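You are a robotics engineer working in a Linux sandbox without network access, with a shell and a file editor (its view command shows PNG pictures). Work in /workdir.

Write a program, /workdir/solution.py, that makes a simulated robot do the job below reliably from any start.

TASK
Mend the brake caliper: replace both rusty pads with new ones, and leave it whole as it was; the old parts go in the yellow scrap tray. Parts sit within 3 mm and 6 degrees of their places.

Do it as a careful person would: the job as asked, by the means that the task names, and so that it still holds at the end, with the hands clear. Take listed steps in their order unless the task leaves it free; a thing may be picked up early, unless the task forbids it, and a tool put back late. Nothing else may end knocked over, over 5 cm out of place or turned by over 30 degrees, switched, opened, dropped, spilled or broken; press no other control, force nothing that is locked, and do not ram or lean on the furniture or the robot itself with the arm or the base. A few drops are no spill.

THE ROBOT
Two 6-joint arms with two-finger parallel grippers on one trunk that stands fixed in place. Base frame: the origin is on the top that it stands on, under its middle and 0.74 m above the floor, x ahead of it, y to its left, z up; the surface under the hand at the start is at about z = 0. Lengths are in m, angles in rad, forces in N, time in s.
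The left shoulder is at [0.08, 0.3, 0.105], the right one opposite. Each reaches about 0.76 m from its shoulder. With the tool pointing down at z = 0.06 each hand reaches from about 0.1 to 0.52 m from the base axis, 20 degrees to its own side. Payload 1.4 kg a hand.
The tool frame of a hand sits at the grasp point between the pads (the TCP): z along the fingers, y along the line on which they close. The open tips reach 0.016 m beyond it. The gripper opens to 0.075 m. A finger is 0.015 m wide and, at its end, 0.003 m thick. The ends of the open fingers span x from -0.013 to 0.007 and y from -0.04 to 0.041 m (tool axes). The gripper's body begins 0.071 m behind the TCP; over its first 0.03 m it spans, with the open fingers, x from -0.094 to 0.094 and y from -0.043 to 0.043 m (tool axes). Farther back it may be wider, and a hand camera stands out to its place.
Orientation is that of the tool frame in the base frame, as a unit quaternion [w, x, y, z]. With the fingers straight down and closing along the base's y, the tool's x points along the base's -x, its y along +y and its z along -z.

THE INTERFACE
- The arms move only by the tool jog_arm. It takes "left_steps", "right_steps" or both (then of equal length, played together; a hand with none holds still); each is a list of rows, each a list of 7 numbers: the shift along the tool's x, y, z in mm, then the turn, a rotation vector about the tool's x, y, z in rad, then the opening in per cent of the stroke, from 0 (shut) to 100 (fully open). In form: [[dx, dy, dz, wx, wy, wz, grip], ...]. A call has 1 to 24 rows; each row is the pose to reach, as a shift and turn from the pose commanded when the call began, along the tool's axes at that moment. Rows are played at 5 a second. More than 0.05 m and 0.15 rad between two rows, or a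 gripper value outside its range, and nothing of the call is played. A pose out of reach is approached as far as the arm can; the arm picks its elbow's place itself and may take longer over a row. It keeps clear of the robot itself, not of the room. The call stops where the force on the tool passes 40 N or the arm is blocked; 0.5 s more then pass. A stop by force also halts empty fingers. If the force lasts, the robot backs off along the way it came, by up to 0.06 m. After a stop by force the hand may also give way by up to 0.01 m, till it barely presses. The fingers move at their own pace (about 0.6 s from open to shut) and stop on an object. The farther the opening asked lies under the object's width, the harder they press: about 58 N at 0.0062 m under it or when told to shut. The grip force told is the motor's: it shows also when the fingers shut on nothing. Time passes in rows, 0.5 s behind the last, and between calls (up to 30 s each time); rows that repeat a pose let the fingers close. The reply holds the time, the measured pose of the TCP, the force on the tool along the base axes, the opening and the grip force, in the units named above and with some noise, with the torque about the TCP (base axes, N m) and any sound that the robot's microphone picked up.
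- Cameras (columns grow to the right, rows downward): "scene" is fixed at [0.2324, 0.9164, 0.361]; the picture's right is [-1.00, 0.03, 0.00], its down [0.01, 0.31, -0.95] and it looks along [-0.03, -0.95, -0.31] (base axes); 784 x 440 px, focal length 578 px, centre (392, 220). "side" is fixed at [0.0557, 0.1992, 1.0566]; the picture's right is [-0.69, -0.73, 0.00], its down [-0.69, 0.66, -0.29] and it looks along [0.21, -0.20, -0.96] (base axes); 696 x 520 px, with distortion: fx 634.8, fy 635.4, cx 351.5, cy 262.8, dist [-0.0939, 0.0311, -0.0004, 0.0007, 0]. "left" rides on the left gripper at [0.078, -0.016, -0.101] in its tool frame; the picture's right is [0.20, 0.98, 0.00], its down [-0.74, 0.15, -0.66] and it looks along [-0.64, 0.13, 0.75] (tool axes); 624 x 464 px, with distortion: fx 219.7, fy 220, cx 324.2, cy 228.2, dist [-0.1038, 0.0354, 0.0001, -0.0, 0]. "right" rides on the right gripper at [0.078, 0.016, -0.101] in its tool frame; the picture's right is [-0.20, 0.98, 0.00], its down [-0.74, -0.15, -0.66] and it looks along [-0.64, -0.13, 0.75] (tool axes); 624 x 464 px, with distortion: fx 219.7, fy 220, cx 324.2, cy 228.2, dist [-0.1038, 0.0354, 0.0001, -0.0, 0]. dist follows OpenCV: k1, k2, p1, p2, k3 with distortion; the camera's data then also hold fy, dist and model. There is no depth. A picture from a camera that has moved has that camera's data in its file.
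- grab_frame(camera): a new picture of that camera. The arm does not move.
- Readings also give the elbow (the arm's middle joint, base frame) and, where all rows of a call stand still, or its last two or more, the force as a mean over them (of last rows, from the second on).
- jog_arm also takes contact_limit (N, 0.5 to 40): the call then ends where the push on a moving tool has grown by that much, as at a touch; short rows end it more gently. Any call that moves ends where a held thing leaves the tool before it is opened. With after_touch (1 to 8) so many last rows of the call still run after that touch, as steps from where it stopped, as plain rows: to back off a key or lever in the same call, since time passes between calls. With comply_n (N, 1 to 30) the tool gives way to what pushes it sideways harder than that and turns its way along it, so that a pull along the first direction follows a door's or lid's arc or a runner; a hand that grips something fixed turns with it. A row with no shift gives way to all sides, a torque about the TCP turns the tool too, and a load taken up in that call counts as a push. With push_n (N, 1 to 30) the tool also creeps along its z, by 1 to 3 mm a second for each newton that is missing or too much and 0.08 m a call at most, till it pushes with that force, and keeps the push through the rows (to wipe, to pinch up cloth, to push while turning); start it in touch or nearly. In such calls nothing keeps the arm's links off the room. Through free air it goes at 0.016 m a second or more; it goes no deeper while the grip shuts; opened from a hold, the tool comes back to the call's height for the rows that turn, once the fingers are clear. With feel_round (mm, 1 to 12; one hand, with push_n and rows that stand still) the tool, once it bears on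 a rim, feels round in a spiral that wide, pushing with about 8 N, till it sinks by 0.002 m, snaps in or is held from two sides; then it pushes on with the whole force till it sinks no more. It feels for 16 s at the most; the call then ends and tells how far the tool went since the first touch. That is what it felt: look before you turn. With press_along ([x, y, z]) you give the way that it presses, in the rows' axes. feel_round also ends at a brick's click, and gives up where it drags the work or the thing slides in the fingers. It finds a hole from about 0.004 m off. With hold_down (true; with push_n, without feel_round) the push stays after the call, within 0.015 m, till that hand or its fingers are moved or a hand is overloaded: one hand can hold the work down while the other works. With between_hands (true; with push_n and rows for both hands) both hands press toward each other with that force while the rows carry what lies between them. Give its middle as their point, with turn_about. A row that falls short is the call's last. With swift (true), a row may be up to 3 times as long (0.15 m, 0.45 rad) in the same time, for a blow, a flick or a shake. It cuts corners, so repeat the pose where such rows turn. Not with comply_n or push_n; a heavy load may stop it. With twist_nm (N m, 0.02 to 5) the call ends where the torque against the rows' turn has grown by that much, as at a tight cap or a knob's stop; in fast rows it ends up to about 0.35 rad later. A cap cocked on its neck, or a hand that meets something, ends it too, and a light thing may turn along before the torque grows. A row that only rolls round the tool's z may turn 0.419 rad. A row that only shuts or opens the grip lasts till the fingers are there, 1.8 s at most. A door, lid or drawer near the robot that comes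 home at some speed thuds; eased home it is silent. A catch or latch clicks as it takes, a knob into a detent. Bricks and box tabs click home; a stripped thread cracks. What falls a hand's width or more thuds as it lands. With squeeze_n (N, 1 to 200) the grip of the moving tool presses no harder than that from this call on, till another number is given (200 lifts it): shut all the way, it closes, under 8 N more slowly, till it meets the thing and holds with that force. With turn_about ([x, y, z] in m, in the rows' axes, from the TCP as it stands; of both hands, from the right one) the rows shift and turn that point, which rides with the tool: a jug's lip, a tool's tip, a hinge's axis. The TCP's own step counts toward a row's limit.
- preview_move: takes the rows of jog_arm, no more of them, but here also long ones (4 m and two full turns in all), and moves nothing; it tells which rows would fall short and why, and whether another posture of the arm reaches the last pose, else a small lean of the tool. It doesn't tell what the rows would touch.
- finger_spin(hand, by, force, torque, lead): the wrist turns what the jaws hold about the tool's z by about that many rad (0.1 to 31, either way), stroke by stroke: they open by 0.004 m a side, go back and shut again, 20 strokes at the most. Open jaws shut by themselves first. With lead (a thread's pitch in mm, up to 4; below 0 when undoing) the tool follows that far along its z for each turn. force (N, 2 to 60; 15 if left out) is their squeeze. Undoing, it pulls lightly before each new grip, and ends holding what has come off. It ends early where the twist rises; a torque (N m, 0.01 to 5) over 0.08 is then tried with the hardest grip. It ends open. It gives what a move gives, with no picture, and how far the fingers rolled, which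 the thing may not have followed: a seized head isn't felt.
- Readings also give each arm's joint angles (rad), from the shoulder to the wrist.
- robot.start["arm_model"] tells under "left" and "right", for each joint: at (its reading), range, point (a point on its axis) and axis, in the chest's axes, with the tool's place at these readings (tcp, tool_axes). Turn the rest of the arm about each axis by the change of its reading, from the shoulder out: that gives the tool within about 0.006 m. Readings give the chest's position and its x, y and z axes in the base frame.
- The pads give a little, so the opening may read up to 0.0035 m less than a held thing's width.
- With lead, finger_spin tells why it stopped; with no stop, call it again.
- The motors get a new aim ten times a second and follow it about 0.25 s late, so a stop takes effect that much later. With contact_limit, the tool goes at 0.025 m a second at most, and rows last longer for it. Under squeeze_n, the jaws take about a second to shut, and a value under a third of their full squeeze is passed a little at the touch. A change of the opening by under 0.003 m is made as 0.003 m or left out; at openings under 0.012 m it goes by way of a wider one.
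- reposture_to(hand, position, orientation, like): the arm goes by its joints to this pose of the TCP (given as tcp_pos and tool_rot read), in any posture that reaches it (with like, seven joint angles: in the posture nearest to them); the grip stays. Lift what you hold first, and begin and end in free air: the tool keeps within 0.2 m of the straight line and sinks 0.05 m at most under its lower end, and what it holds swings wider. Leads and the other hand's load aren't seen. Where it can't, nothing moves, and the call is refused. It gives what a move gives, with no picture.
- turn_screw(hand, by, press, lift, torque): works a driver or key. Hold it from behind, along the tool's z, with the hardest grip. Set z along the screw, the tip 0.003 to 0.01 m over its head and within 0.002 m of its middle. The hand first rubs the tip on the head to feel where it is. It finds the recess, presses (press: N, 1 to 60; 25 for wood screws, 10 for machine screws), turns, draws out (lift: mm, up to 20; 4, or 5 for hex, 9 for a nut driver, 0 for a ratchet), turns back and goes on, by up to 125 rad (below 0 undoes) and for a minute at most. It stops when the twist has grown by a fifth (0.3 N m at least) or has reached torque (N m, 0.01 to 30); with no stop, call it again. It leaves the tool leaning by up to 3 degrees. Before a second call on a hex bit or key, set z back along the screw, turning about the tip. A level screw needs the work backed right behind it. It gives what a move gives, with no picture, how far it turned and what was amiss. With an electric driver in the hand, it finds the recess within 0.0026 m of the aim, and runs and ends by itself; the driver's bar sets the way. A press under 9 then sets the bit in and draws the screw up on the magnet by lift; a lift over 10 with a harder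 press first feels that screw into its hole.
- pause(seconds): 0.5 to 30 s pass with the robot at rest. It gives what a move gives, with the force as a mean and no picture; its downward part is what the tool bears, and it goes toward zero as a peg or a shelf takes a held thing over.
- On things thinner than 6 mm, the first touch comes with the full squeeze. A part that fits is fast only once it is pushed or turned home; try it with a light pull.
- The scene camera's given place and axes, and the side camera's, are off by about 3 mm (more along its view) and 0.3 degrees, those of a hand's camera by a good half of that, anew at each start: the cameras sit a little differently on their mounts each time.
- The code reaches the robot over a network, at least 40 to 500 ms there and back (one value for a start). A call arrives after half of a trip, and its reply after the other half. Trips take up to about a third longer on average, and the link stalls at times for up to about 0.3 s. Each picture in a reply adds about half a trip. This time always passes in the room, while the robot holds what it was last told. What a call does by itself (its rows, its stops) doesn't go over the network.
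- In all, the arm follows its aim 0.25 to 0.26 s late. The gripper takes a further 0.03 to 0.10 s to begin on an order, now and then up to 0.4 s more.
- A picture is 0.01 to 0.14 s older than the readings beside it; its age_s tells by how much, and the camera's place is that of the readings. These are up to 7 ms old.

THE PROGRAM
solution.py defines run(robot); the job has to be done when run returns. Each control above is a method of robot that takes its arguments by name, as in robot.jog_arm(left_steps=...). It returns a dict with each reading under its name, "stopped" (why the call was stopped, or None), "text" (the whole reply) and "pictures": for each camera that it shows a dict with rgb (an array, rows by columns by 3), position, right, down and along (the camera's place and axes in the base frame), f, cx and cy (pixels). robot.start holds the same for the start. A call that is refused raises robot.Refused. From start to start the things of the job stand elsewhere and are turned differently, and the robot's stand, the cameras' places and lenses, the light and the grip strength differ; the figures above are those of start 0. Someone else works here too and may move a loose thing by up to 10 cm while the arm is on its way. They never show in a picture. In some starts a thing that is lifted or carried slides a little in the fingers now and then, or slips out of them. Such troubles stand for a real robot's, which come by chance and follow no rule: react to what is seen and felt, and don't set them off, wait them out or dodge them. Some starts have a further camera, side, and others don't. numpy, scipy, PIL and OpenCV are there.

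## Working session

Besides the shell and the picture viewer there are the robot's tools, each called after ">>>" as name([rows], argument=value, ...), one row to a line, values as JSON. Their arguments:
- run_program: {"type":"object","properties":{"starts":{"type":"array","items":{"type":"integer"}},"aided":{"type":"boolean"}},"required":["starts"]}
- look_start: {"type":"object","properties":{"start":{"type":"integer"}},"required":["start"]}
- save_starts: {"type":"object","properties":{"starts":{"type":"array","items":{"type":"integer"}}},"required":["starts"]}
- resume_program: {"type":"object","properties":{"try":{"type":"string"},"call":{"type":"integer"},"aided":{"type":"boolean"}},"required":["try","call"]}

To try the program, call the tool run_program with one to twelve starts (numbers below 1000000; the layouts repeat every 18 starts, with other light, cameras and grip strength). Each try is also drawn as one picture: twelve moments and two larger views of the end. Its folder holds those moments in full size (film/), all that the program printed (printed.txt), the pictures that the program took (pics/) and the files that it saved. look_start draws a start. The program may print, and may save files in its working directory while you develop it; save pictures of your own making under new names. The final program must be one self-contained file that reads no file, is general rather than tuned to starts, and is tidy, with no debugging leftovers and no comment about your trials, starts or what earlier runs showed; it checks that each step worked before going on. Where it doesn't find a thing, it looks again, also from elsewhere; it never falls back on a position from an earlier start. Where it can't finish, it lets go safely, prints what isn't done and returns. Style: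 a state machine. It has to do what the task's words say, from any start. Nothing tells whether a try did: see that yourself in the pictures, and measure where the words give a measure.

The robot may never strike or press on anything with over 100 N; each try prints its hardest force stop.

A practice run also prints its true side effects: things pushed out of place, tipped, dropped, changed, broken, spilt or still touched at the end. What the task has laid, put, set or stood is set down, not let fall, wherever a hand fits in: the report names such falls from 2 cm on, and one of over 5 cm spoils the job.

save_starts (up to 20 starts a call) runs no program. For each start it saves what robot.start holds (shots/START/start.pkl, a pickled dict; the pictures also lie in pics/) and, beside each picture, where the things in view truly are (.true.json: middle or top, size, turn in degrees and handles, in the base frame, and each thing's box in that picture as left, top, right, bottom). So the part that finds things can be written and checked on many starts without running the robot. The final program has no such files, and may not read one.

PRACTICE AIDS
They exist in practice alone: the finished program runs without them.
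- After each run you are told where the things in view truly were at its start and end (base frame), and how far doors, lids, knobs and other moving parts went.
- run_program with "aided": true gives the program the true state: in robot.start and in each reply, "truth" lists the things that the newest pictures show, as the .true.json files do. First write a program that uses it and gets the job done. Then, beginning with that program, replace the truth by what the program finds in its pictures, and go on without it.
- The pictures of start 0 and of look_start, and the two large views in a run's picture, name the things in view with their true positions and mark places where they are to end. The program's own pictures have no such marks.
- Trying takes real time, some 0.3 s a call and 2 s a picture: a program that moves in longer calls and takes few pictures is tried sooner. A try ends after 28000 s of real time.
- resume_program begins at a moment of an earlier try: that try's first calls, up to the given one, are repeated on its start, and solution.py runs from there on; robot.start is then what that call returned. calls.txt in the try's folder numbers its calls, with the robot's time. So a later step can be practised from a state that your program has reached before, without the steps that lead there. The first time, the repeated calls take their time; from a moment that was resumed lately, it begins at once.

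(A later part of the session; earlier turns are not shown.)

```bash
cd /workdir && cat src/c_vision.py src/d_arm.py
```

```text
# ---------------------------------------------------------------------------- vision
# Poses are in the camera's frame here; a scene is a list of (body, pose).

Fit = namedtuple('Fit', 'pose quality count information')
OWN_FACES = 10000


class View:
    """A picture with its lens and the colour features of its pixels."""

    def __init__(self, picture):
        self.image = picture['rgb'].astype(np.float32) / 255
        self.size = np.array(self.image.shape[1::-1])
        self.lens = np.array([[picture['f'], 0, picture['cx'] - .5],
                              [0, picture.get('fy', picture['f']), picture['cy'] - .5], [0, 0, 1]])
        self.distortion = np.array(picture.get('dist', np.zeros(5)), float)
        soft = cv2.GaussianBlur(self.image, (0, 0), .6) + .03
        r, g, b = cv2.split(soft)
        self.features = np.dstack([(r - g) / (r + g), (g - b) / (g + b), np.log(soft.max(2))])
        like = np.dstack([np.exp(-.5 * (((self.features - colour) / spread) ** 2).sum(2)) / spread.prod() ** .5
                          for colour, spread in zip(COLOUR, SPREAD)])
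        self.classes = like / (like.max(2, keepdims=True) + .05)

    def project(self, points):
        x = points[..., :2] / np.maximum(points[..., 2:], 1)
        r2 = np.minimum((x ** 2).sum(-1, keepdims=True), 6)
        k1, k2, p1, p2, k3 = self.distortion
        x = (x * (1 + r2 * (k1 + r2 * (k2 + r2 * k3)))
             + 2 * x[..., :1] * x[..., 1:] * [p1, p2] + (r2 + 2 * x ** 2) * [p2, p1])
        return x * self.lens.diagonal()[:2] + self.lens[:2, 2]

    def rays(self, pixels):
        x = cv2.undistortPointsIter(np.asarray(pixels, float).reshape(-1, 1, 2), self.lens, self.distortion,
                                    None, None, (cv2.TERM_CRITERIA_COUNT, 20, 0)).reshape(-1, 2)
        return np.c_[x, np.ones(len(x))]

    def shows(self, pixels, margin=3):
        return ((pixels > margin) & (pixels < self.size - 1 - margin)).all(-1)

    def likeness(self, points, materials):
        """How well the picture shows these materials at the points (any leading axes), from 0 to 1."""
        pixels = self.project(points)
        column, row = np.moveaxis(np.clip(pixels + .5, 0, self.size - 1).astype(int), -1, 0)
        weights = np.bincount(materials)[materials] ** -.5
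        return np.where(self.shows(pixels, 0), self.classes[row, column, materials], .3) @ weights / weights.sum()


def cast(scene, rays):
    """Depth, material and face number of what each ray meets first."""
    depth, material, face = np.full(len(rays), np.inf), np.full(len(rays), TABLE), np.full(len(rays), -1)
    for number, (body, frame) in enumerate(scene):
        d, m, f = body.cast(frame, rays)
        nearer = d < depth
        depth[nearer], material[nearer], face[nearer] = d[nearer], m[nearer], f[nearer] + OWN_FACES * number
    return depth, material, face


def visible_edges(view, body, frame, others):
    """The body's edge points in sight, their pixels and normals, and the materials on either side."""
    scene = [(body, frame)] + others
    points, sight = apply(frame, body.points), body.points - inverse(frame)[:3, 3]
    front_a, front_b = (body.normals_a * sight).sum(1) < 0, (body.normals_b * sight).sum(1) < 0
    sharp = (body.normals_a * body.normals_b).sum(1) < .88
    pixels = view.project(points)
    keep = np.flatnonzero(((front_a != front_b) | (front_a & sharp)) & view.shows(pixels) & (points[:, 2] > 20))
    keep = keep[cast(scene, points[keep] / points[keep, 2:])[0] > points[keep, 2] - .4]
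    if len(keep) < 10:
        return None
    pixels = pixels[keep]
    tangents = view.project(points[keep] + .1 * body.directions[keep] @ frame[:3, :3].T) - pixels
    normals = tangents[:, ::-1] * [1, -1] / (np.linalg.norm(tangents, axis=1, keepdims=True) + 1e-12)
    _, material, face = cast(scene, view.rays(np.vstack([pixels - 1.5 * normals, pixels + 1.5 * normals])))
    material, face = material.reshape(2, -1).T, face.reshape(2, -1).T
    real = (face[:, 0] != face[:, 1]) & (material != HAND).all(1)
    return (body.points[keep][real], pixels[real], normals[real], material[real]) if real.sum() >= 10 else None


def find_steps(view, pixels, normals, materials, reach):
    """Per edge point: the way along its normal to the step in colour, its strength, and if two materials meet."""
    ways = np.arange(-reach - 1, reach + 1.01, .5)
    lines = pixels[:, None] + ways[:, None] * normals[:, None]
    grids = [(lines + side * normals[:, None, ::-1] * [1, -1]).astype(np.float32) for side in (-1, 0, 1)]
    features, colours = (sum(cv2.remap(image, grid, None, cv2.INTER_LINEAR, borderMode=cv2.BORDER_REPLICATE)
                             for grid in grids) / 3 for image in (view.features, view.image))
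    ways = ways[2:-2]
    size = np.linalg.norm(colours[:, 3:-1] - colours[:, 1:-3], axis=2)
    scale = np.array([1, 1, .25])
    wanted = (COLOUR[materials[:, 1]] - COLOUR[materials[:, 0]]) * scale
    contrast = np.linalg.norm(wanted, axis=1, keepdims=True)
    agreement = np.einsum('nkc,nc->nk', (features[:, 4:] - features[:, :-4]) * scale, wanted / (contrast + 1e-9))
    distinct = contrast > .15
    score = np.where(distinct, np.sqrt(np.maximum(agreement, 0) * size), size / 2)
    rows = np.arange(len(pixels))
    best = (score * np.exp(-.5 * (ways / (.9 * reach)) ** 2)).argmax(1)
    for climb in (True, True, False):
        best = np.clip(best, 1, len(ways) - 2)
        before, peak, after = around = np.stack([size[rows, best + k] for k in (-1, 0, 1)])
        if climb:
            best += around.argmax(0) - 1
    way = ways[best] + .25 * np.clip((after - before) / np.maximum(2 * peak - before - after, 1e-6), -1, 1)
    strength = np.clip((score[rows, best] - .015) / .06, 0, 1) * (peak >= np.maximum(before, after))
    return way, strength, distinct[:, 0]


def centred_offset(body, frame, origin):
    """The offset between two poses of a body, taken at its middle."""
    return offset(frame @ at(*body.middle), origin @ at(*body.middle))


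def fit(view, body, frame, others, expected, covariance, reaches=(8, 5, 3, 2, 2)):
    """Move a body from frame until its edges lie on the picture's, held near `expected` by the covariance."""
    prior = np.linalg.inv(covariance)
    for reach in reaches:
        edges = visible_edges(view, body, frame, others)
        if edges is None:
            return Fit(frame, 0., 0, np.zeros((6, 6)))
        local, pixels, normals, materials = edges
        way, strength, distinct = find_steps(view, pixels, normals, materials, reach)
        strength = strength * np.where(distinct, 1, .5 if reach <= 3 else 0)
        goals = pixels + way[:, None] * normals
        for step in range(4):
            points, centre = apply(frame, local), apply(frame, body.middle)
            pixels = view.project(points)
            misses = ((goals - pixels) * normals).sum(1)
            slopes = np.stack([((view.project(points + .01 * axis) - pixels) * normals).sum(1) / .01
                               for axis in np.eye(3)], 1)
            slopes = np.hstack([slopes, np.cross(points - centre, slopes)])
            tolerance = max(.5, .4 * reach / (1 + step))
            weighted = slopes.T * strength / (1 + (misses / tolerance) ** 2) ** 2 / (4 * tolerance) ** 2
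            information = weighted @ slopes
            change = np.linalg.solve(information + prior,
                                     weighted @ misses - prior @ centred_offset(body, frame, expected))
            frame = nudged(frame @ at(*body.middle), change) @ at(*-body.middle)
    matched = (np.abs(misses) < 1) & (strength > .2)
    return Fit(frame, matched[distinct].sum() / max(distinct.sum(), 10), matched.sum(), information)


def template(view, body, frame, others, rim=True, samples=500):
    """Points and materials of the body's surface in sight, and of a rim of its background."""
    corners = view.project(apply(frame, body.corners))
    border = .12 * np.ptp(corners, axis=0)
    low, high = np.maximum(corners.min(0) - border, 0), np.minimum(corners.max(0) + border, view.size - 1)
    if (high - low).min() < 4:
        return None
    pitch = max(1., np.sqrt((high - low).prod() / samples))
    columns, rows = np.meshgrid(np.arange(low[0], high[0], pitch), np.arange(low[1], high[1], pitch))
    rays = view.rays(np.c_[columns.ravel(), rows.ravel()])
    depth, material, face = cast([(body, frame)] + others, rays)
    own = (face >= 0) & (face < OWN_FACES)
    if own.sum() < 15:
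        return None
    grown = cv2.dilate(own.reshape(rows.shape).astype(np.uint8), np.ones((5, 5))).ravel() > 0
    around = grown & (face < 0) & rim
    depth[around] = np.median(depth[own])
    keep = own | around
    return rays[keep] * depth[keep, None], material[keep]


def search(view, body, guesses, shifts, others, rim=True):
    """Each guess with the shift that matches the picture's colours best, as (likeness, pose), best first."""
    found = []
    for guess in guesses:
        pattern = template(view, body, guess, others, rim)
        if pattern is not None:
            scores = view.likeness(pattern[0] + shifts[:, None], pattern[1])
            found.append((scores.max(), at(*shifts[scores.argmax()]) @ guess))
    return sorted(found, key=lambda entry: -entry[0])


def grid(span, pitch):
    """Level shifts within a square."""
    steps = np.arange(-(span // pitch), span // pitch + 1) * pitch
    return np.array([[x, y, 0.] for x in steps for y in steps])


# ------------------------------------------------------------------------------ arms

STROKE = 75.
JOINT_STIFFNESS = np.array([130, 130, 130, 12.5, 12.5, 12.5]) * 1000  # N mm per rad


class Trouble(Exception):
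    """A step did not work."""


class Belief:
    """Kalman filter over all that is estimated. Each subject has six numbers and a method to correct them."""

    def __init__(self):
        self.slots, self.covariance = {}, np.zeros((0, 0))

    def loosen(self, subject, keep, spreads):
        """Keep this share of what is known about a subject, and add fresh doubt."""
        if subject not in self.slots:
            self.slots[subject] = slice(len(self.covariance), len(self.covariance) + 6)
            self.covariance = np.pad(self.covariance, (0, 6))
        slot = self.slots[subject]
        self.covariance[slot] *= np.reshape(keep, (-1, 1))
        self.covariance[:, slot] *= keep
        self.covariance[slot, slot] += np.diag(spreads ** 2)

    def predict(self, dependence):
        """Covariance of a pose that depends on these subjects, and the gain that traces a change back to them."""
        slopes = np.zeros((6, len(self.covariance)))
        for subject, matrix in dependence.items():
            slopes[:, self.slots[subject]] = matrix
        covariance = slopes @ self.covariance @ slopes.T
        return covariance, np.linalg.solve(covariance, slopes @ self.covariance).T

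    def correct(self, change):
        for subject, slot in self.slots.items():
            subject.correct(change[slot])

    def sharpen(self, covariance, gain, information):
        self.covariance -= gain @ (covariance - np.linalg.inv(np.linalg.inv(covariance) + information)) @ gain.T
        self.covariance = (self.covariance + self.covariance.T) / 2


class JointOffsets:
    """By how much the joints truly stand off their readings."""

    def __init__(self, belief, degrees):
        self.angles, self.spreads = np.zeros(6), np.radians(degrees)
        belief.loosen(self, 0, self.spreads)

    def correct(self, change):
        self.angles += change


class Arm:
    """One arm. Its goals and its `pose` are true poses: the joint offsets are allowed for."""

    def __init__(self, robot, side, belief):
        self.robot, self.side, self.belief = robot, side, belief
        model, chest = robot.start['arm_model'][side], np.array(robot.start['chest position'])
        self.used = np.flatnonzero(np.linalg.norm(model['axis'], axis=1) > .5)
        self.rest, self.limits = np.array(model['at'])[self.used], np.array(model['range'])[self.used]
        self.pivots = (np.array(model['point'])[self.used] + chest) * 1000
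        self.axes = np.array([model['axis'][k] / np.linalg.norm(model['axis'][k]) for k in self.used])
        self.rest_tool = pose(nearest_rotation(model['tool_axes']), (np.array(model['tcp']) + chest) * 1000)
        self.wrist = apply(inverse(self.rest_tool), self.pivots[5]
                           + self.axes[5] * (self.axes[5] @ (self.pivots[4] - self.pivots[5])))
        self.sign = sign = 1 if side == 'left' else -1
        self.mount = pose(nearest_rotation([[.2025 * sign, .9793, 0], [-.7388, .1525 * sign, -.6564],
                                            [-.6428, .1332 * sign, .7544]]), (77.7, -16 * sign, -101.4))
        self.lasting, self.play = JointOffsets(belief, [1.5, 1.5, 1.5, 2, 2, 3.5]), JointOffsets(belief, [.3] * 6)
        self.read(robot.start)
        self.command, self.opening, self.trim = self.reading, self.width, np.zeros(6)
        self.joints_at_look = self.joints
        self.load = None    # the opening at which it has gripped something

    def read(self, reply):
        w, x, y, z = reply[self.side + '_tool_rot']
        self.reading = pose(Rotation.from_quat([x, y, z, w]).as_matrix(),
                            np.array(reply[self.side + '_tcp_pos']) * 1000)
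        self.joints = np.array(reply[self.side + '_joint angles'])[self.used]
        self.width = reply[self.side + '_grip_width'] * 1000
        self.heard = str(reply.get('heard') or '')
        self.reply = reply  #D

    @property
    def offsets(self):
        return self.lasting.angles + self.play.angles

    @property
    def pose(self):
        return self.chain(self.joints + self.offsets)[0] @ inverse(self.chain(self.joints)[0]) @ self.reading

    @property
    def camera(self):
        return self.pose @ self.mount

    def chain(self, joints):
        """The tool's pose, and each joint's pivot and axis."""
        frame, pivots, axes = np.eye(4), [], []
        for pivot, axis, change in zip(self.pivots, self.axes, joints - self.rest):
            pivots.append(apply(frame, pivot))
            axes.append(frame[:3, :3] @ axis)
            turned = rotation(axis * change)
            frame = frame @ pose(turned, pivot - turned @ pivot)
        return frame @ self.rest_tool, np.array(pivots), np.array(axes)

    def jacobian(self, joints, point):
        _, pivots, axes = self.chain(joints)
        return np.vstack([np.cross(axes, point - pivots).T, axes.T])

    def posture(self, tools):
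        """Joint angles, but for a constant, of one or many tool poses; NaN where a pose is out of reach."""
        def in_plane(points):
            return np.hypot(*(points - self.pivots[0]).T[:2]) - 1j * points.T[2]

        wrist = tools[..., :3, :3] @ self.wrist + tools[..., :3, 3]
        yaw = np.arctan2(*(wrist - self.pivots[0]).T[1::-1])
        x, y, z = (tools[..., 0, :3] + 1j * tools[..., 1, :3]).T * np.exp(-1j * yaw)
        pitch = np.arctan2(-tools[..., 2, 2], z.real)
        shoulder, elbow, knuckle = in_plane(self.pivots[1:4])
        upper, fore = abs(elbow - shoulder), abs(knuckle - elbow)
        rest_wrist = in_plane(apply(self.rest_tool, self.wrist))
        rest_pitch = np.angle(in_plane(self.pivots[5]) - rest_wrist)
        span = in_plane(wrist) - (rest_wrist - knuckle) * np.exp(1j * (pitch - rest_pitch)) - shoulder
        cosine = (abs(span) ** 2 - upper ** 2 - fore ** 2) / (2 * upper * fore)
        bend = np.arccos(np.where(abs(cosine) <= 1, cosine, np.nan))
        lift = np.angle(span) - np.arctan2(fore * np.sin(bend), upper + fore * np.cos(bend))
        return np.stack([-self.sign * yaw, lift, bend, pitch - lift - bend,
                         self.sign * np.arcsin(z.imag), -self.sign * np.arctan2(x.imag, y.imag)], -1)

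    def solve(self, tools):
        """True joint angles for one or many tool poses."""
        return self.rest + self.posture(tools) - self.posture(self.rest_tool)

    def margin(self, tools):
        """Degrees left at these poses to the nearest joint limit, or to a nearly straight elbow."""
        joints = self.solve(tools) - self.offsets
        gaps = np.minimum(joints - self.limits[:, 0], self.limits[:, 1] - joints).min(-1)
        return np.nan_to_num(np.degrees(np.minimum(gaps, joints[..., 2] - .8)), nan=-90)

    def give(self, direction):
        """Millimetres that the tool gives way for each newton along this direction."""
        arms = direction @ self.jacobian(self.joints, self.reading[:3, 3])[:3]
        return (arms ** 2 / JOINT_STIFFNESS).sum()

    def aim(self, goal, force=(0, 0, 0)):
        """The pose to command so that the tool comes to rest at the goal while it presses with this force."""
        joints = self.solve(goal)
        if np.isnan(joints).any():
            raise Trouble(f'the {self.side} hand cannot reach a place')
        wind_up = np.asarray(force) @ self.jacobian(joints, goal[:3, 3])[:3] / JOINT_STIFFNESS
        joints = joints - self.offsets + wind_up
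        return self.chain(np.clip(joints, self.limits[:, 0] + .005, self.limits[:, 1] - .005))[0]

    def send(self, targets, step=30., turn=.12, **options):
        """Command these poses one after the other, along straight lines."""
        path, last = [], self.command
        for target in targets:
            way = offset(target, last)
            count = int(max(np.linalg.norm(way[:3]) / step, np.linalg.norm(way[3:]) / turn)) + 1
            path += [nudged(last, way * k / count) for k in range(1, count)] + [target]
            last = target
        percent = float(np.clip(self.opening / STROKE * 100, 0, 100))
        for first in range(0, len(path), 24):
            frames = [inverse(self.command) @ frame for frame in path[first:first + 24]]
            rows = [[*frame[:3, 3].tolist(), *turn_of(frame).tolist(), percent] for frame in frames]
            reply = self.robot.jog_arm(**{self.side + '_steps': rows}, **options)
            self.read(reply)
            self.command = path[first + len(rows) - 1]
            if reply['stopped']:
                self.command = self.reading
            if self.load and (self.width < .8 * self.load - 1 or 'left the tool' in str(reply['stopped'])):
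                self.load, self.opening = None, self.load + 14
                raise Trouble(f'something slipped out of the {self.side} hand')
            if reply['stopped']:
                raise Trouble(f'the {self.side} hand was stopped: {reply["stopped"]}')

    def glide(self, *goals, force=(0, 0, 0)):
        """Go slowly and straight through goals nearby."""
        self.send([nudged(self.aim(goal, force), self.trim) for goal in goals], 12., .06)

    def settle(self, goal, within=.5, tries=3):
        """In free air, work off what the soft joints fall short of the goal."""
        for _ in range(tries):
            miss = offset(goal, self.pose)
            if np.abs(miss[:3]).max() < within and np.abs(miss[3:]).max() < .01 * within + .002:
                break
            wanted = offset(self.command, self.aim(goal)) + .7 * miss
            self.trim = np.clip(wanted, [-8] * 3 + [-.04] * 3, [8] * 3 + [.04] * 3)
            self.glide(goal)

    def travel(self, goal, height):
        """Go up to a height, across, and down to the goal."""
        start, end = (at(z=max(0, height - frame[2, 3])) @ frame for frame in (self.pose, goal))
        first, last = self.solve(start), self.solve(end)
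        if np.isnan(first + last).any():
            raise Trouble(f'the {self.side} hand cannot reach a place')
        count = int(max(distance(start, end) / 28, np.abs(last - first).max() / .1)) + 1
        across = [pose(self.chain(first + (last - first) * k)[0][:3, :3], (start + (end - start) * k)[:3, 3])
                  for k in np.linspace(0, 1, count + 1)]
        self.trim = np.zeros(6)
        self.send([self.aim(frame) for frame in across + [goal]], 32., .14)
        if distance(self.reading, self.command) > 12 or angle(self.reading, self.command) > 4:
            log('RESYNC', self.side, offset(self.reading, self.command))  #D
            self.command = self.reading
            self.glide(goal)

    def set_opening(self, opening, **options):
        self.opening = opening
        self.send([self.command] * 3, **options)

    def look(self):
        """A new picture. The joints' play is the less certain the farther they have turned since the last one."""
        keep = .9 * np.exp(-np.abs(self.joints - self.joints_at_look) / .15)
        self.play.angles *= keep
        self.belief.loosen(self.play, keep, np.sqrt(1 - keep ** 2) * self.play.spreads)
        self.joints_at_look = self.joints
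        return View(self.robot.grab_frame(camera=self.side)['pictures'][self.side])

    def own_parts(self):
        """The hand as its own camera sees it."""
        tool = inverse(self.mount)
        return [(FINGERS[side], tool @ at(y=side * self.width / 2)) for side in SIGNS] + [(PALM, tool)]

    def calibrate(self, view):
        """Find where the camera sits on the hand from the outline of the open fingers."""
        jaws = Body(sum((placed(finger_parts(side, DARK), at(y=side * self.width / 2)) for side in SIGNS), []), 1.5)
        tool = inverse(self.mount)
        covariance = np.diag(in_radians((4, 4, 4, .1, .1, .1)) ** 2)
        result = fit(view, jaws, tool, [(PALM, tool)], tool, covariance, (8, 6, 4, 3, 2, 2, 2))
        log('calibrate', self.side, result.quality, offset(inverse(result.pose), self.mount)[:3])  #D
        if result.quality > .4:
            self.mount = inverse(result.pose)
        return result.quality > .4
```

```bash
cd /workdir && cat src/e_world.py
```

```text
# ------------------------------------------------------------------------- the bench

# How far a thing may be from where it is expected: x, y, z in mm and turns in degrees, along its own axes.
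ON_TABLE = (15, 15, .2, .15, .15, 10)
STANDING = (12, 12, .3, .3, 3, 10)
LYING = (15, 15, 3, 4, 4, 12)
IN_SLOT = (1, 1, .4, .5, 2, 1.5)
ON_PADS = (2, 3, 2, 5, 4, 4)
IN_LUG = (4, .4, .4, .01, 2, 1.5)
IN_FINGERS = (1.5, .4, 2, 1, 4, 1)
SLIDING = (.25, .2, 3, .5, 1, .5)
SWINGING = (4, .5, 6, 2, 10, 2)
DRIFT = (.3, .3, .3, .3, .3, .3)
EASY = 25
# The ways in which each body can rest on the table: its pose, the turns to try, and its slack.
PAD_RESTS = [(np.eye(4), range(0, 360, 15), STANDING), (at(pitch=-90), range(0, 360, 15), LYING),
             (at(z=15, pitch=90), range(0, 360, 15), LYING)]
RESTS = {CALIPER: [(np.eye(4), range(-20, 21, 10), ON_TABLE)], TRAY: [(np.eye(4), range(-90, 90, 10), ON_TABLE)],
         HOLDER: [(np.eye(4), range(0, 360, 10), ON_TABLE)], OLD_PAD: PAD_RESTS, NEW_PAD: PAD_RESTS,
         SPRING: [(np.eye(4), range(0, 180, 10), ON_TABLE)], PIN: [(at(z=6.5, pitch=3), range(0, 360, 10), LYING)]}
# Balls that outline the hand and one finger, in the tool frame: x, y, z, radius.
PALM_BALLS = np.array([(85, 0, -108, 26), (45, 0, -118, 18), (-44, 0, -120, 36), (-44, 0, -170, 60)]
                      + [(x, y, -92, 22) for x in (-75, -40, -5) for y in (-25, 25)], float)
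FINGER_BALLS = np.array([(3, 2, 14, 2), (-4, 2, 14, 2), (3, 2, 5, 3), (-11, 2, 5, 3), (1, 3, -5, 4), (-19, 2, -5, 4),
                         (-1, 5, -20, 7), (-16, 4, -20, 7), (-31, 3, -20, 6), (-4, 9, -42, 11), (-27, 7, -42, 11),
                         (-49, 4, -42, 9), (-5, 12, -62, 13), (-75, 4, -64, 10)], float)
# The robot's own mast and shoulders: x, y and z ranges.
ROBOT_BOXES = np.array([[(-60, 50), (-50, 50), (0, 60)], [(-90, 25), (-25, 25), (0, 600)]]
                       + [[(0, 120), (y - 45, y + 45), (0, 160)] for y in (-300, 300)]
                       + [[(15, 105), (y - 105, y + 105), (0, 6)] for y in (-300, 300)], float)


class Thing:
    """A body on the bench. It rides with its parent, which is another thing, an arm or nothing."""

    def __init__(self, belief, name, body, material, place='lost', slack=ON_TABLE, parent=None, local=np.eye(4)):
        self.belief, self.name, self.body, self.material = belief, name, body, material
        self.boxes = np.array([np.c_[corners.min(0), corners.max(0)] for corners, _ in body.parts])
        self.is_now(place, slack, parent, local)

    @property
    def pose(self):
        return self.local if self.parent is None else self.parent.pose @ self.local

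    @property
    def known(self):
        return self.place != 'lost' and (not isinstance(self.parent, Thing) or self.parent.known)

    def is_now(self, place, slack, parent, local, pivot=np.eye(4)):
        """Note where the thing has got to, and how far it may be off there about a frame of its own."""
        self.place, self.slack, self.parent, self.local, self.pivot = place, in_radians(slack), parent, local, pivot
        self.doubt()

    def lose(self):
        self.is_now('lost', ON_TABLE, None, self.pose)

    def doubt(self):
        self.belief.loosen(self, 0, self.slack)

    def correct(self, change):
        self.local = self.local @ self.pivot @ nudged(np.eye(4), change) @ inverse(self.pivot)


def box_distance(boxes, points):
    """Distance from each point to the nearest of the boxes."""
    beyond = np.maximum(np.maximum(boxes[:, :, 0] - points[:, None], points[:, None] - boxes[:, :, 1]), 0)
    return np.linalg.norm(beyond, axis=2).min(1)


class Bench:
    """What is known of the things, and the ways of looking at them."""

    def __init__(self, belief):
        self.belief, self.things = belief, []

    def add(self, *description):
        self.things.append(Thing(self.belief, *description))
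        return self.things[-1]

    def scene(self, arm, without=()):
        to_camera = inverse(arm.camera)
        return arm.own_parts() + [(thing.body, to_camera @ thing.pose) for thing in self.things
                                  if thing not in without and thing.known]

    def clearance(self, points, thing):
        """Distance from each point to the robot or to anything known other than this thing."""
        gaps = box_distance(ROBOT_BOXES, points)
        for other in self.things:
            if other is not thing and other.known:
                local = apply(inverse(other.pose), points)
                near = np.linalg.norm(local - other.body.middle, axis=1) < other.body.radius + 70
                gaps[near] = np.minimum(gaps[near], box_distance(other.boxes, local[near]))
        return gaps

    def ease(self, thing, grip, frames, wanted=True):
        """How freely a grip takes the thing at each of these poses, up to EASY; below 0 it cannot.

        It is the least of the joints' margins in degrees and of the gaps round the hand in millimetres,
        where a gap counts for more the nearer it is to the fingertips.
        """
        tools = frames @ grip.pose
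        ease = np.minimum(grip.arm.margin(tools), grip.arm.margin(at(z=70) @ tools)).clip(max=EASY) * wanted
        fingers = FINGER_BALLS + (0, grip.opening / 2, 0, 0)
        balls = np.vstack([PALM_BALLS, fingers, fingers * (1, -1, 1, 1)])
        reached = ease > 0
        centres = (np.einsum('nij,bj->nbi', tools[reached, :3, :3], balls[:, :3]) + tools[reached, None, :3, 3])
        centres = centres.reshape(-1, 3)
        gaps = np.minimum(self.clearance(centres, thing), centres[:, 2]).reshape(-1, len(balls)) - balls[:, 3]
        ease[reached] = np.minimum(ease[reached], (gaps * np.maximum(120 / (35 - balls[:, 2]), 1)).min(1))
        return ease

    def free_spots(self, thing, radius, farthest):
        """Upright poses on the table that leave a thing this much room, and the ease that the room gives."""
        places = np.array([(x, y, 15) for x in np.arange(110, farthest, 15) for y in np.arange(-260, 261, 15)], float)
        room = self.clearance(places, thing) - radius
        turns = np.array([at(yaw=yaw) for yaw in range(0, 360, 15)])
        spots = np.vstack([pose(place=(x, y, 0)) @ turns for x, y, _ in places[room > 0]])
        return spots, np.repeat(room[room > 0] + 2, len(turns)).clip(max=EASY)

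    @staticmethod
    def lies_in(thing, tray):
        corners = apply(inverse(tray.pose) @ thing.pose, thing.body.corners)
        return tray.known and (np.abs(corners.mean(0) - tray.body.middle) < (62, 82, 30)).all()

    def outline(self, arm, thing):
        """The shape to look for, with the pads that stand in it if it is the holder, and the rest of the scene."""
        contents = [part for part in self.things if part.parent is thing and part.place == 'holder']
        parts = [piece for part in contents for piece in placed(part.body.parts, part.local)]
        return Body(thing.body.parts + parts, 3) if parts else thing.body, self.scene(arm, [thing] + contents)

    def expectation(self, arm, thing, body):
        """How uncertain a thing's pose is in the camera's frame, and the gain for what is learnt about it."""
        centre, dependence, link = apply(thing.pose, body.middle), {}, thing
        while isinstance(link, Thing):
            dependence[link], link = levers(link.pose @ link.pivot, centre), link.parent
        if link is not arm:
            dependence[arm.lasting] = dependence[arm.play] = -arm.jacobian(arm.joints + arm.offsets, centre)
        to_camera = np.kron(np.eye(2), arm.camera[:3, :3].T)
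        return self.belief.predict({subject: to_camera @ matrix for subject, matrix in dependence.items()})

    def measure(self, arm, view, thing, starts=()):
        """Fit a thing to the view, from where it is expected or from other starts."""
        body, others = self.outline(arm, thing)
        covariance, gain = self.expectation(arm, thing, body)
        expected = inverse(arm.camera) @ thing.pose
        reaches = (10, 7, 5, 3, 2, 2) if thing.parent is None else (6, 4, 3, 2, 2)
        result = max((fit(view, body, start, others, expected, covariance, reaches) for start in starts or [expected]),
                     key=lambda found: found.quality)
        self.last = (expected, result, others)  #D
        return result, body, covariance, gain

    def sight(self, arm, view, thing, good=.4, starts=()):
        """Measure a thing and, if the fit is good, learn from it."""
        self.belief.loosen(thing, 1, np.minimum(thing.slack / 4, in_radians(DRIFT)))
        result, body, covariance, gain = self.measure(arm, view, thing, starts)
        note(self, arm, view, thing, *self.last, good)  #D
        if result.quality < good:
            return False
        for _ in range(3):
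            self.belief.correct(gain @ centred_offset(body, result.pose, inverse(arm.camera) @ thing.pose))
        self.belief.sharpen(covariance, gain, result.information / 2)
        return True

    def follow(self, arm, view, thing):
        """Sight a held thing, which may have slid down between the fingers, or else have swung."""
        pivot = inverse(arm.camera) @ thing.pose @ thing.pivot
        for good, spreads, swings in ((.5, SLIDING, [0]), (.35, SWINGING, [-12, 0, 12])):
            self.belief.loosen(thing, 1, in_radians(spreads))
            starts = [pivot @ at(z=z, pitch=swing) @ inverse(thing.pivot) for z in (0, 4, 8) for swing in swings]
            if self.sight(arm, view, thing, good, starts):
                return True
        return False

    def track(self, arm, view, thing, good=.45):
        """Sight a thing, searching its neighbourhood if it is not quite where it is expected."""
        if self.sight(arm, view, thing, good + .15):
            return True
        self.belief.loosen(arm.play, 1, arm.play.spreads)
        if thing.body is not CALIPER:
            thing.doubt()
        body, others = self.outline(arm, thing)
        span = np.clip(2.5 * np.sqrt(np.linalg.eigvalsh(self.expectation(arm, thing, body)[0][:3, :3])[-1]), 20, 70)
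        to_camera, centre = inverse(arm.camera), at(*apply(thing.pose, body.middle))
        guesses = [to_camera @ centre @ at(z=z * span, yaw=yaw) @ inverse(centre) @ thing.pose
                   for yaw in (-7, 0, 7) for z in (-.25, 0, .25)]
        found = search(view, body, guesses, grid(span, span / 10) @ to_camera[:3, :3].T, others)
        return self.sight(arm, view, thing, good, [to_camera @ thing.pose] + [start for _, start in found[:4]])

    def hot_spots(self, arm, view, thing, near, count):
        """Places on the table, rather near than far, where the view shows most of a thing's colour."""
        pitch, size = 4, thing.body.radius
        x, y = np.meshgrid(np.arange(60, 540, pitch), np.arange(-480, 540, pitch))
        points = apply(inverse(arm.camera), np.c_[x.ravel(), y.ravel(), np.full(x.size, thing.body.middle[2])])
        pixels = view.project(points)
        heat = np.zeros(len(points), np.float32)
        seen = np.flatnonzero(view.shows(pixels) & (points[:, 2] > 30))
        heat[seen] = view.classes[pixels[seen, 1].astype(int), pixels[seen, 0].astype(int), thing.material]
        hot = np.flatnonzero(heat > .3)
        hidden = cast(self.scene(arm, [thing]), points[hot] / points[hot, 2:])[1]
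        heat[hot[(hidden == thing.material) | (hidden == HAND)]] = 0
        heat = cv2.GaussianBlur(np.where(heat > .3, heat, 0).reshape(x.shape), (0, 0), size / pitch / 4)
        heat = np.where(heat > .1, heat, 0) / (1 + (np.hypot(x - near[0], y - near[1]) / 200) ** 2)
        spots = []
        while len(spots) < count and heat.max() > 0:
            best = heat.argmax()
            spots.append((x.flat[best], y.flat[best]))
            heat[np.hypot(x - x.flat[best], y - y.flat[best]) < .8 * size] = 0
        return spots

    def discover(self, arm, view, thing, near):
        """Guesses at where a thing rests on the table, from the colours in the view."""
        to_camera, (whole, others) = inverse(arm.camera), self.outline(arm, thing)
        reach = min(.8 * thing.body.radius, 60)
        shifts = grid(reach, reach / 10) @ to_camera[:3, :3].T
        found = []
        for (x, y), (rest, yaws, slack) in itertools.product(self.hot_spots(arm, view, thing, near, 4), RESTS[thing.body]):
            centred = at(*-apply(rest, thing.body.middle)[:2]) @ rest
            guesses = [to_camera @ at(x, y, yaw=yaw) @ centred for yaw in yaws]
            found += [(score, ('table', slack, None, arm.camera @ frame, inverse(centred)))
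                      for score, frame in search(view, whole, guesses, shifts, others)[:2]]
        found.sort(key=lambda entry: -entry[0])
        log('discover', thing.name, [(round(float(s), 2), g[3][:3, 3].round(), round(yaw_of(g[3] @ g[4]))) for s, g in found[:3]])  #D
        return [guess for score, guess in found[:5] if score > .45]

    def identify(self, arm, view, thing, guesses):
        """Take up the guess that fits the view best, if it fits well."""
        qualities = []
        for guess in guesses:
            thing.is_now(*guess)
            result = self.measure(arm, view, thing)[0]
            qualities.append(result.quality * min(result.count / 90, 1) * thing.known)
        log('identify', np.array(qualities))  #D
        if max(qualities, default=0) > .55:
            thing.is_now(*guesses[np.argmax(qualities)])
            if self.sight(arm, view, thing):
                return True
        thing.lose()
        return False

    def is_bare(self, arm, view, centre, radius):
        """Whether the table shows empty round a point, as far as it is in sight."""
        shifts = grid(radius, 4)
        points = apply(inverse(arm.camera), shifts[np.linalg.norm(shifts, axis=1) <= radius] + [*centre[:2], 0])
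        free = points[view.shows(view.project(points)) & (cast(self.scene(arm), points / points[:, 2:])[2] < 0)]
        log('bare', len(free) / len(points), view.likeness(free, np.full(len(free), TABLE)) if len(free) else 0)  #D
        return len(free) > .3 * len(points) and view.likeness(free, np.full(len(free), TABLE)) > .75
```

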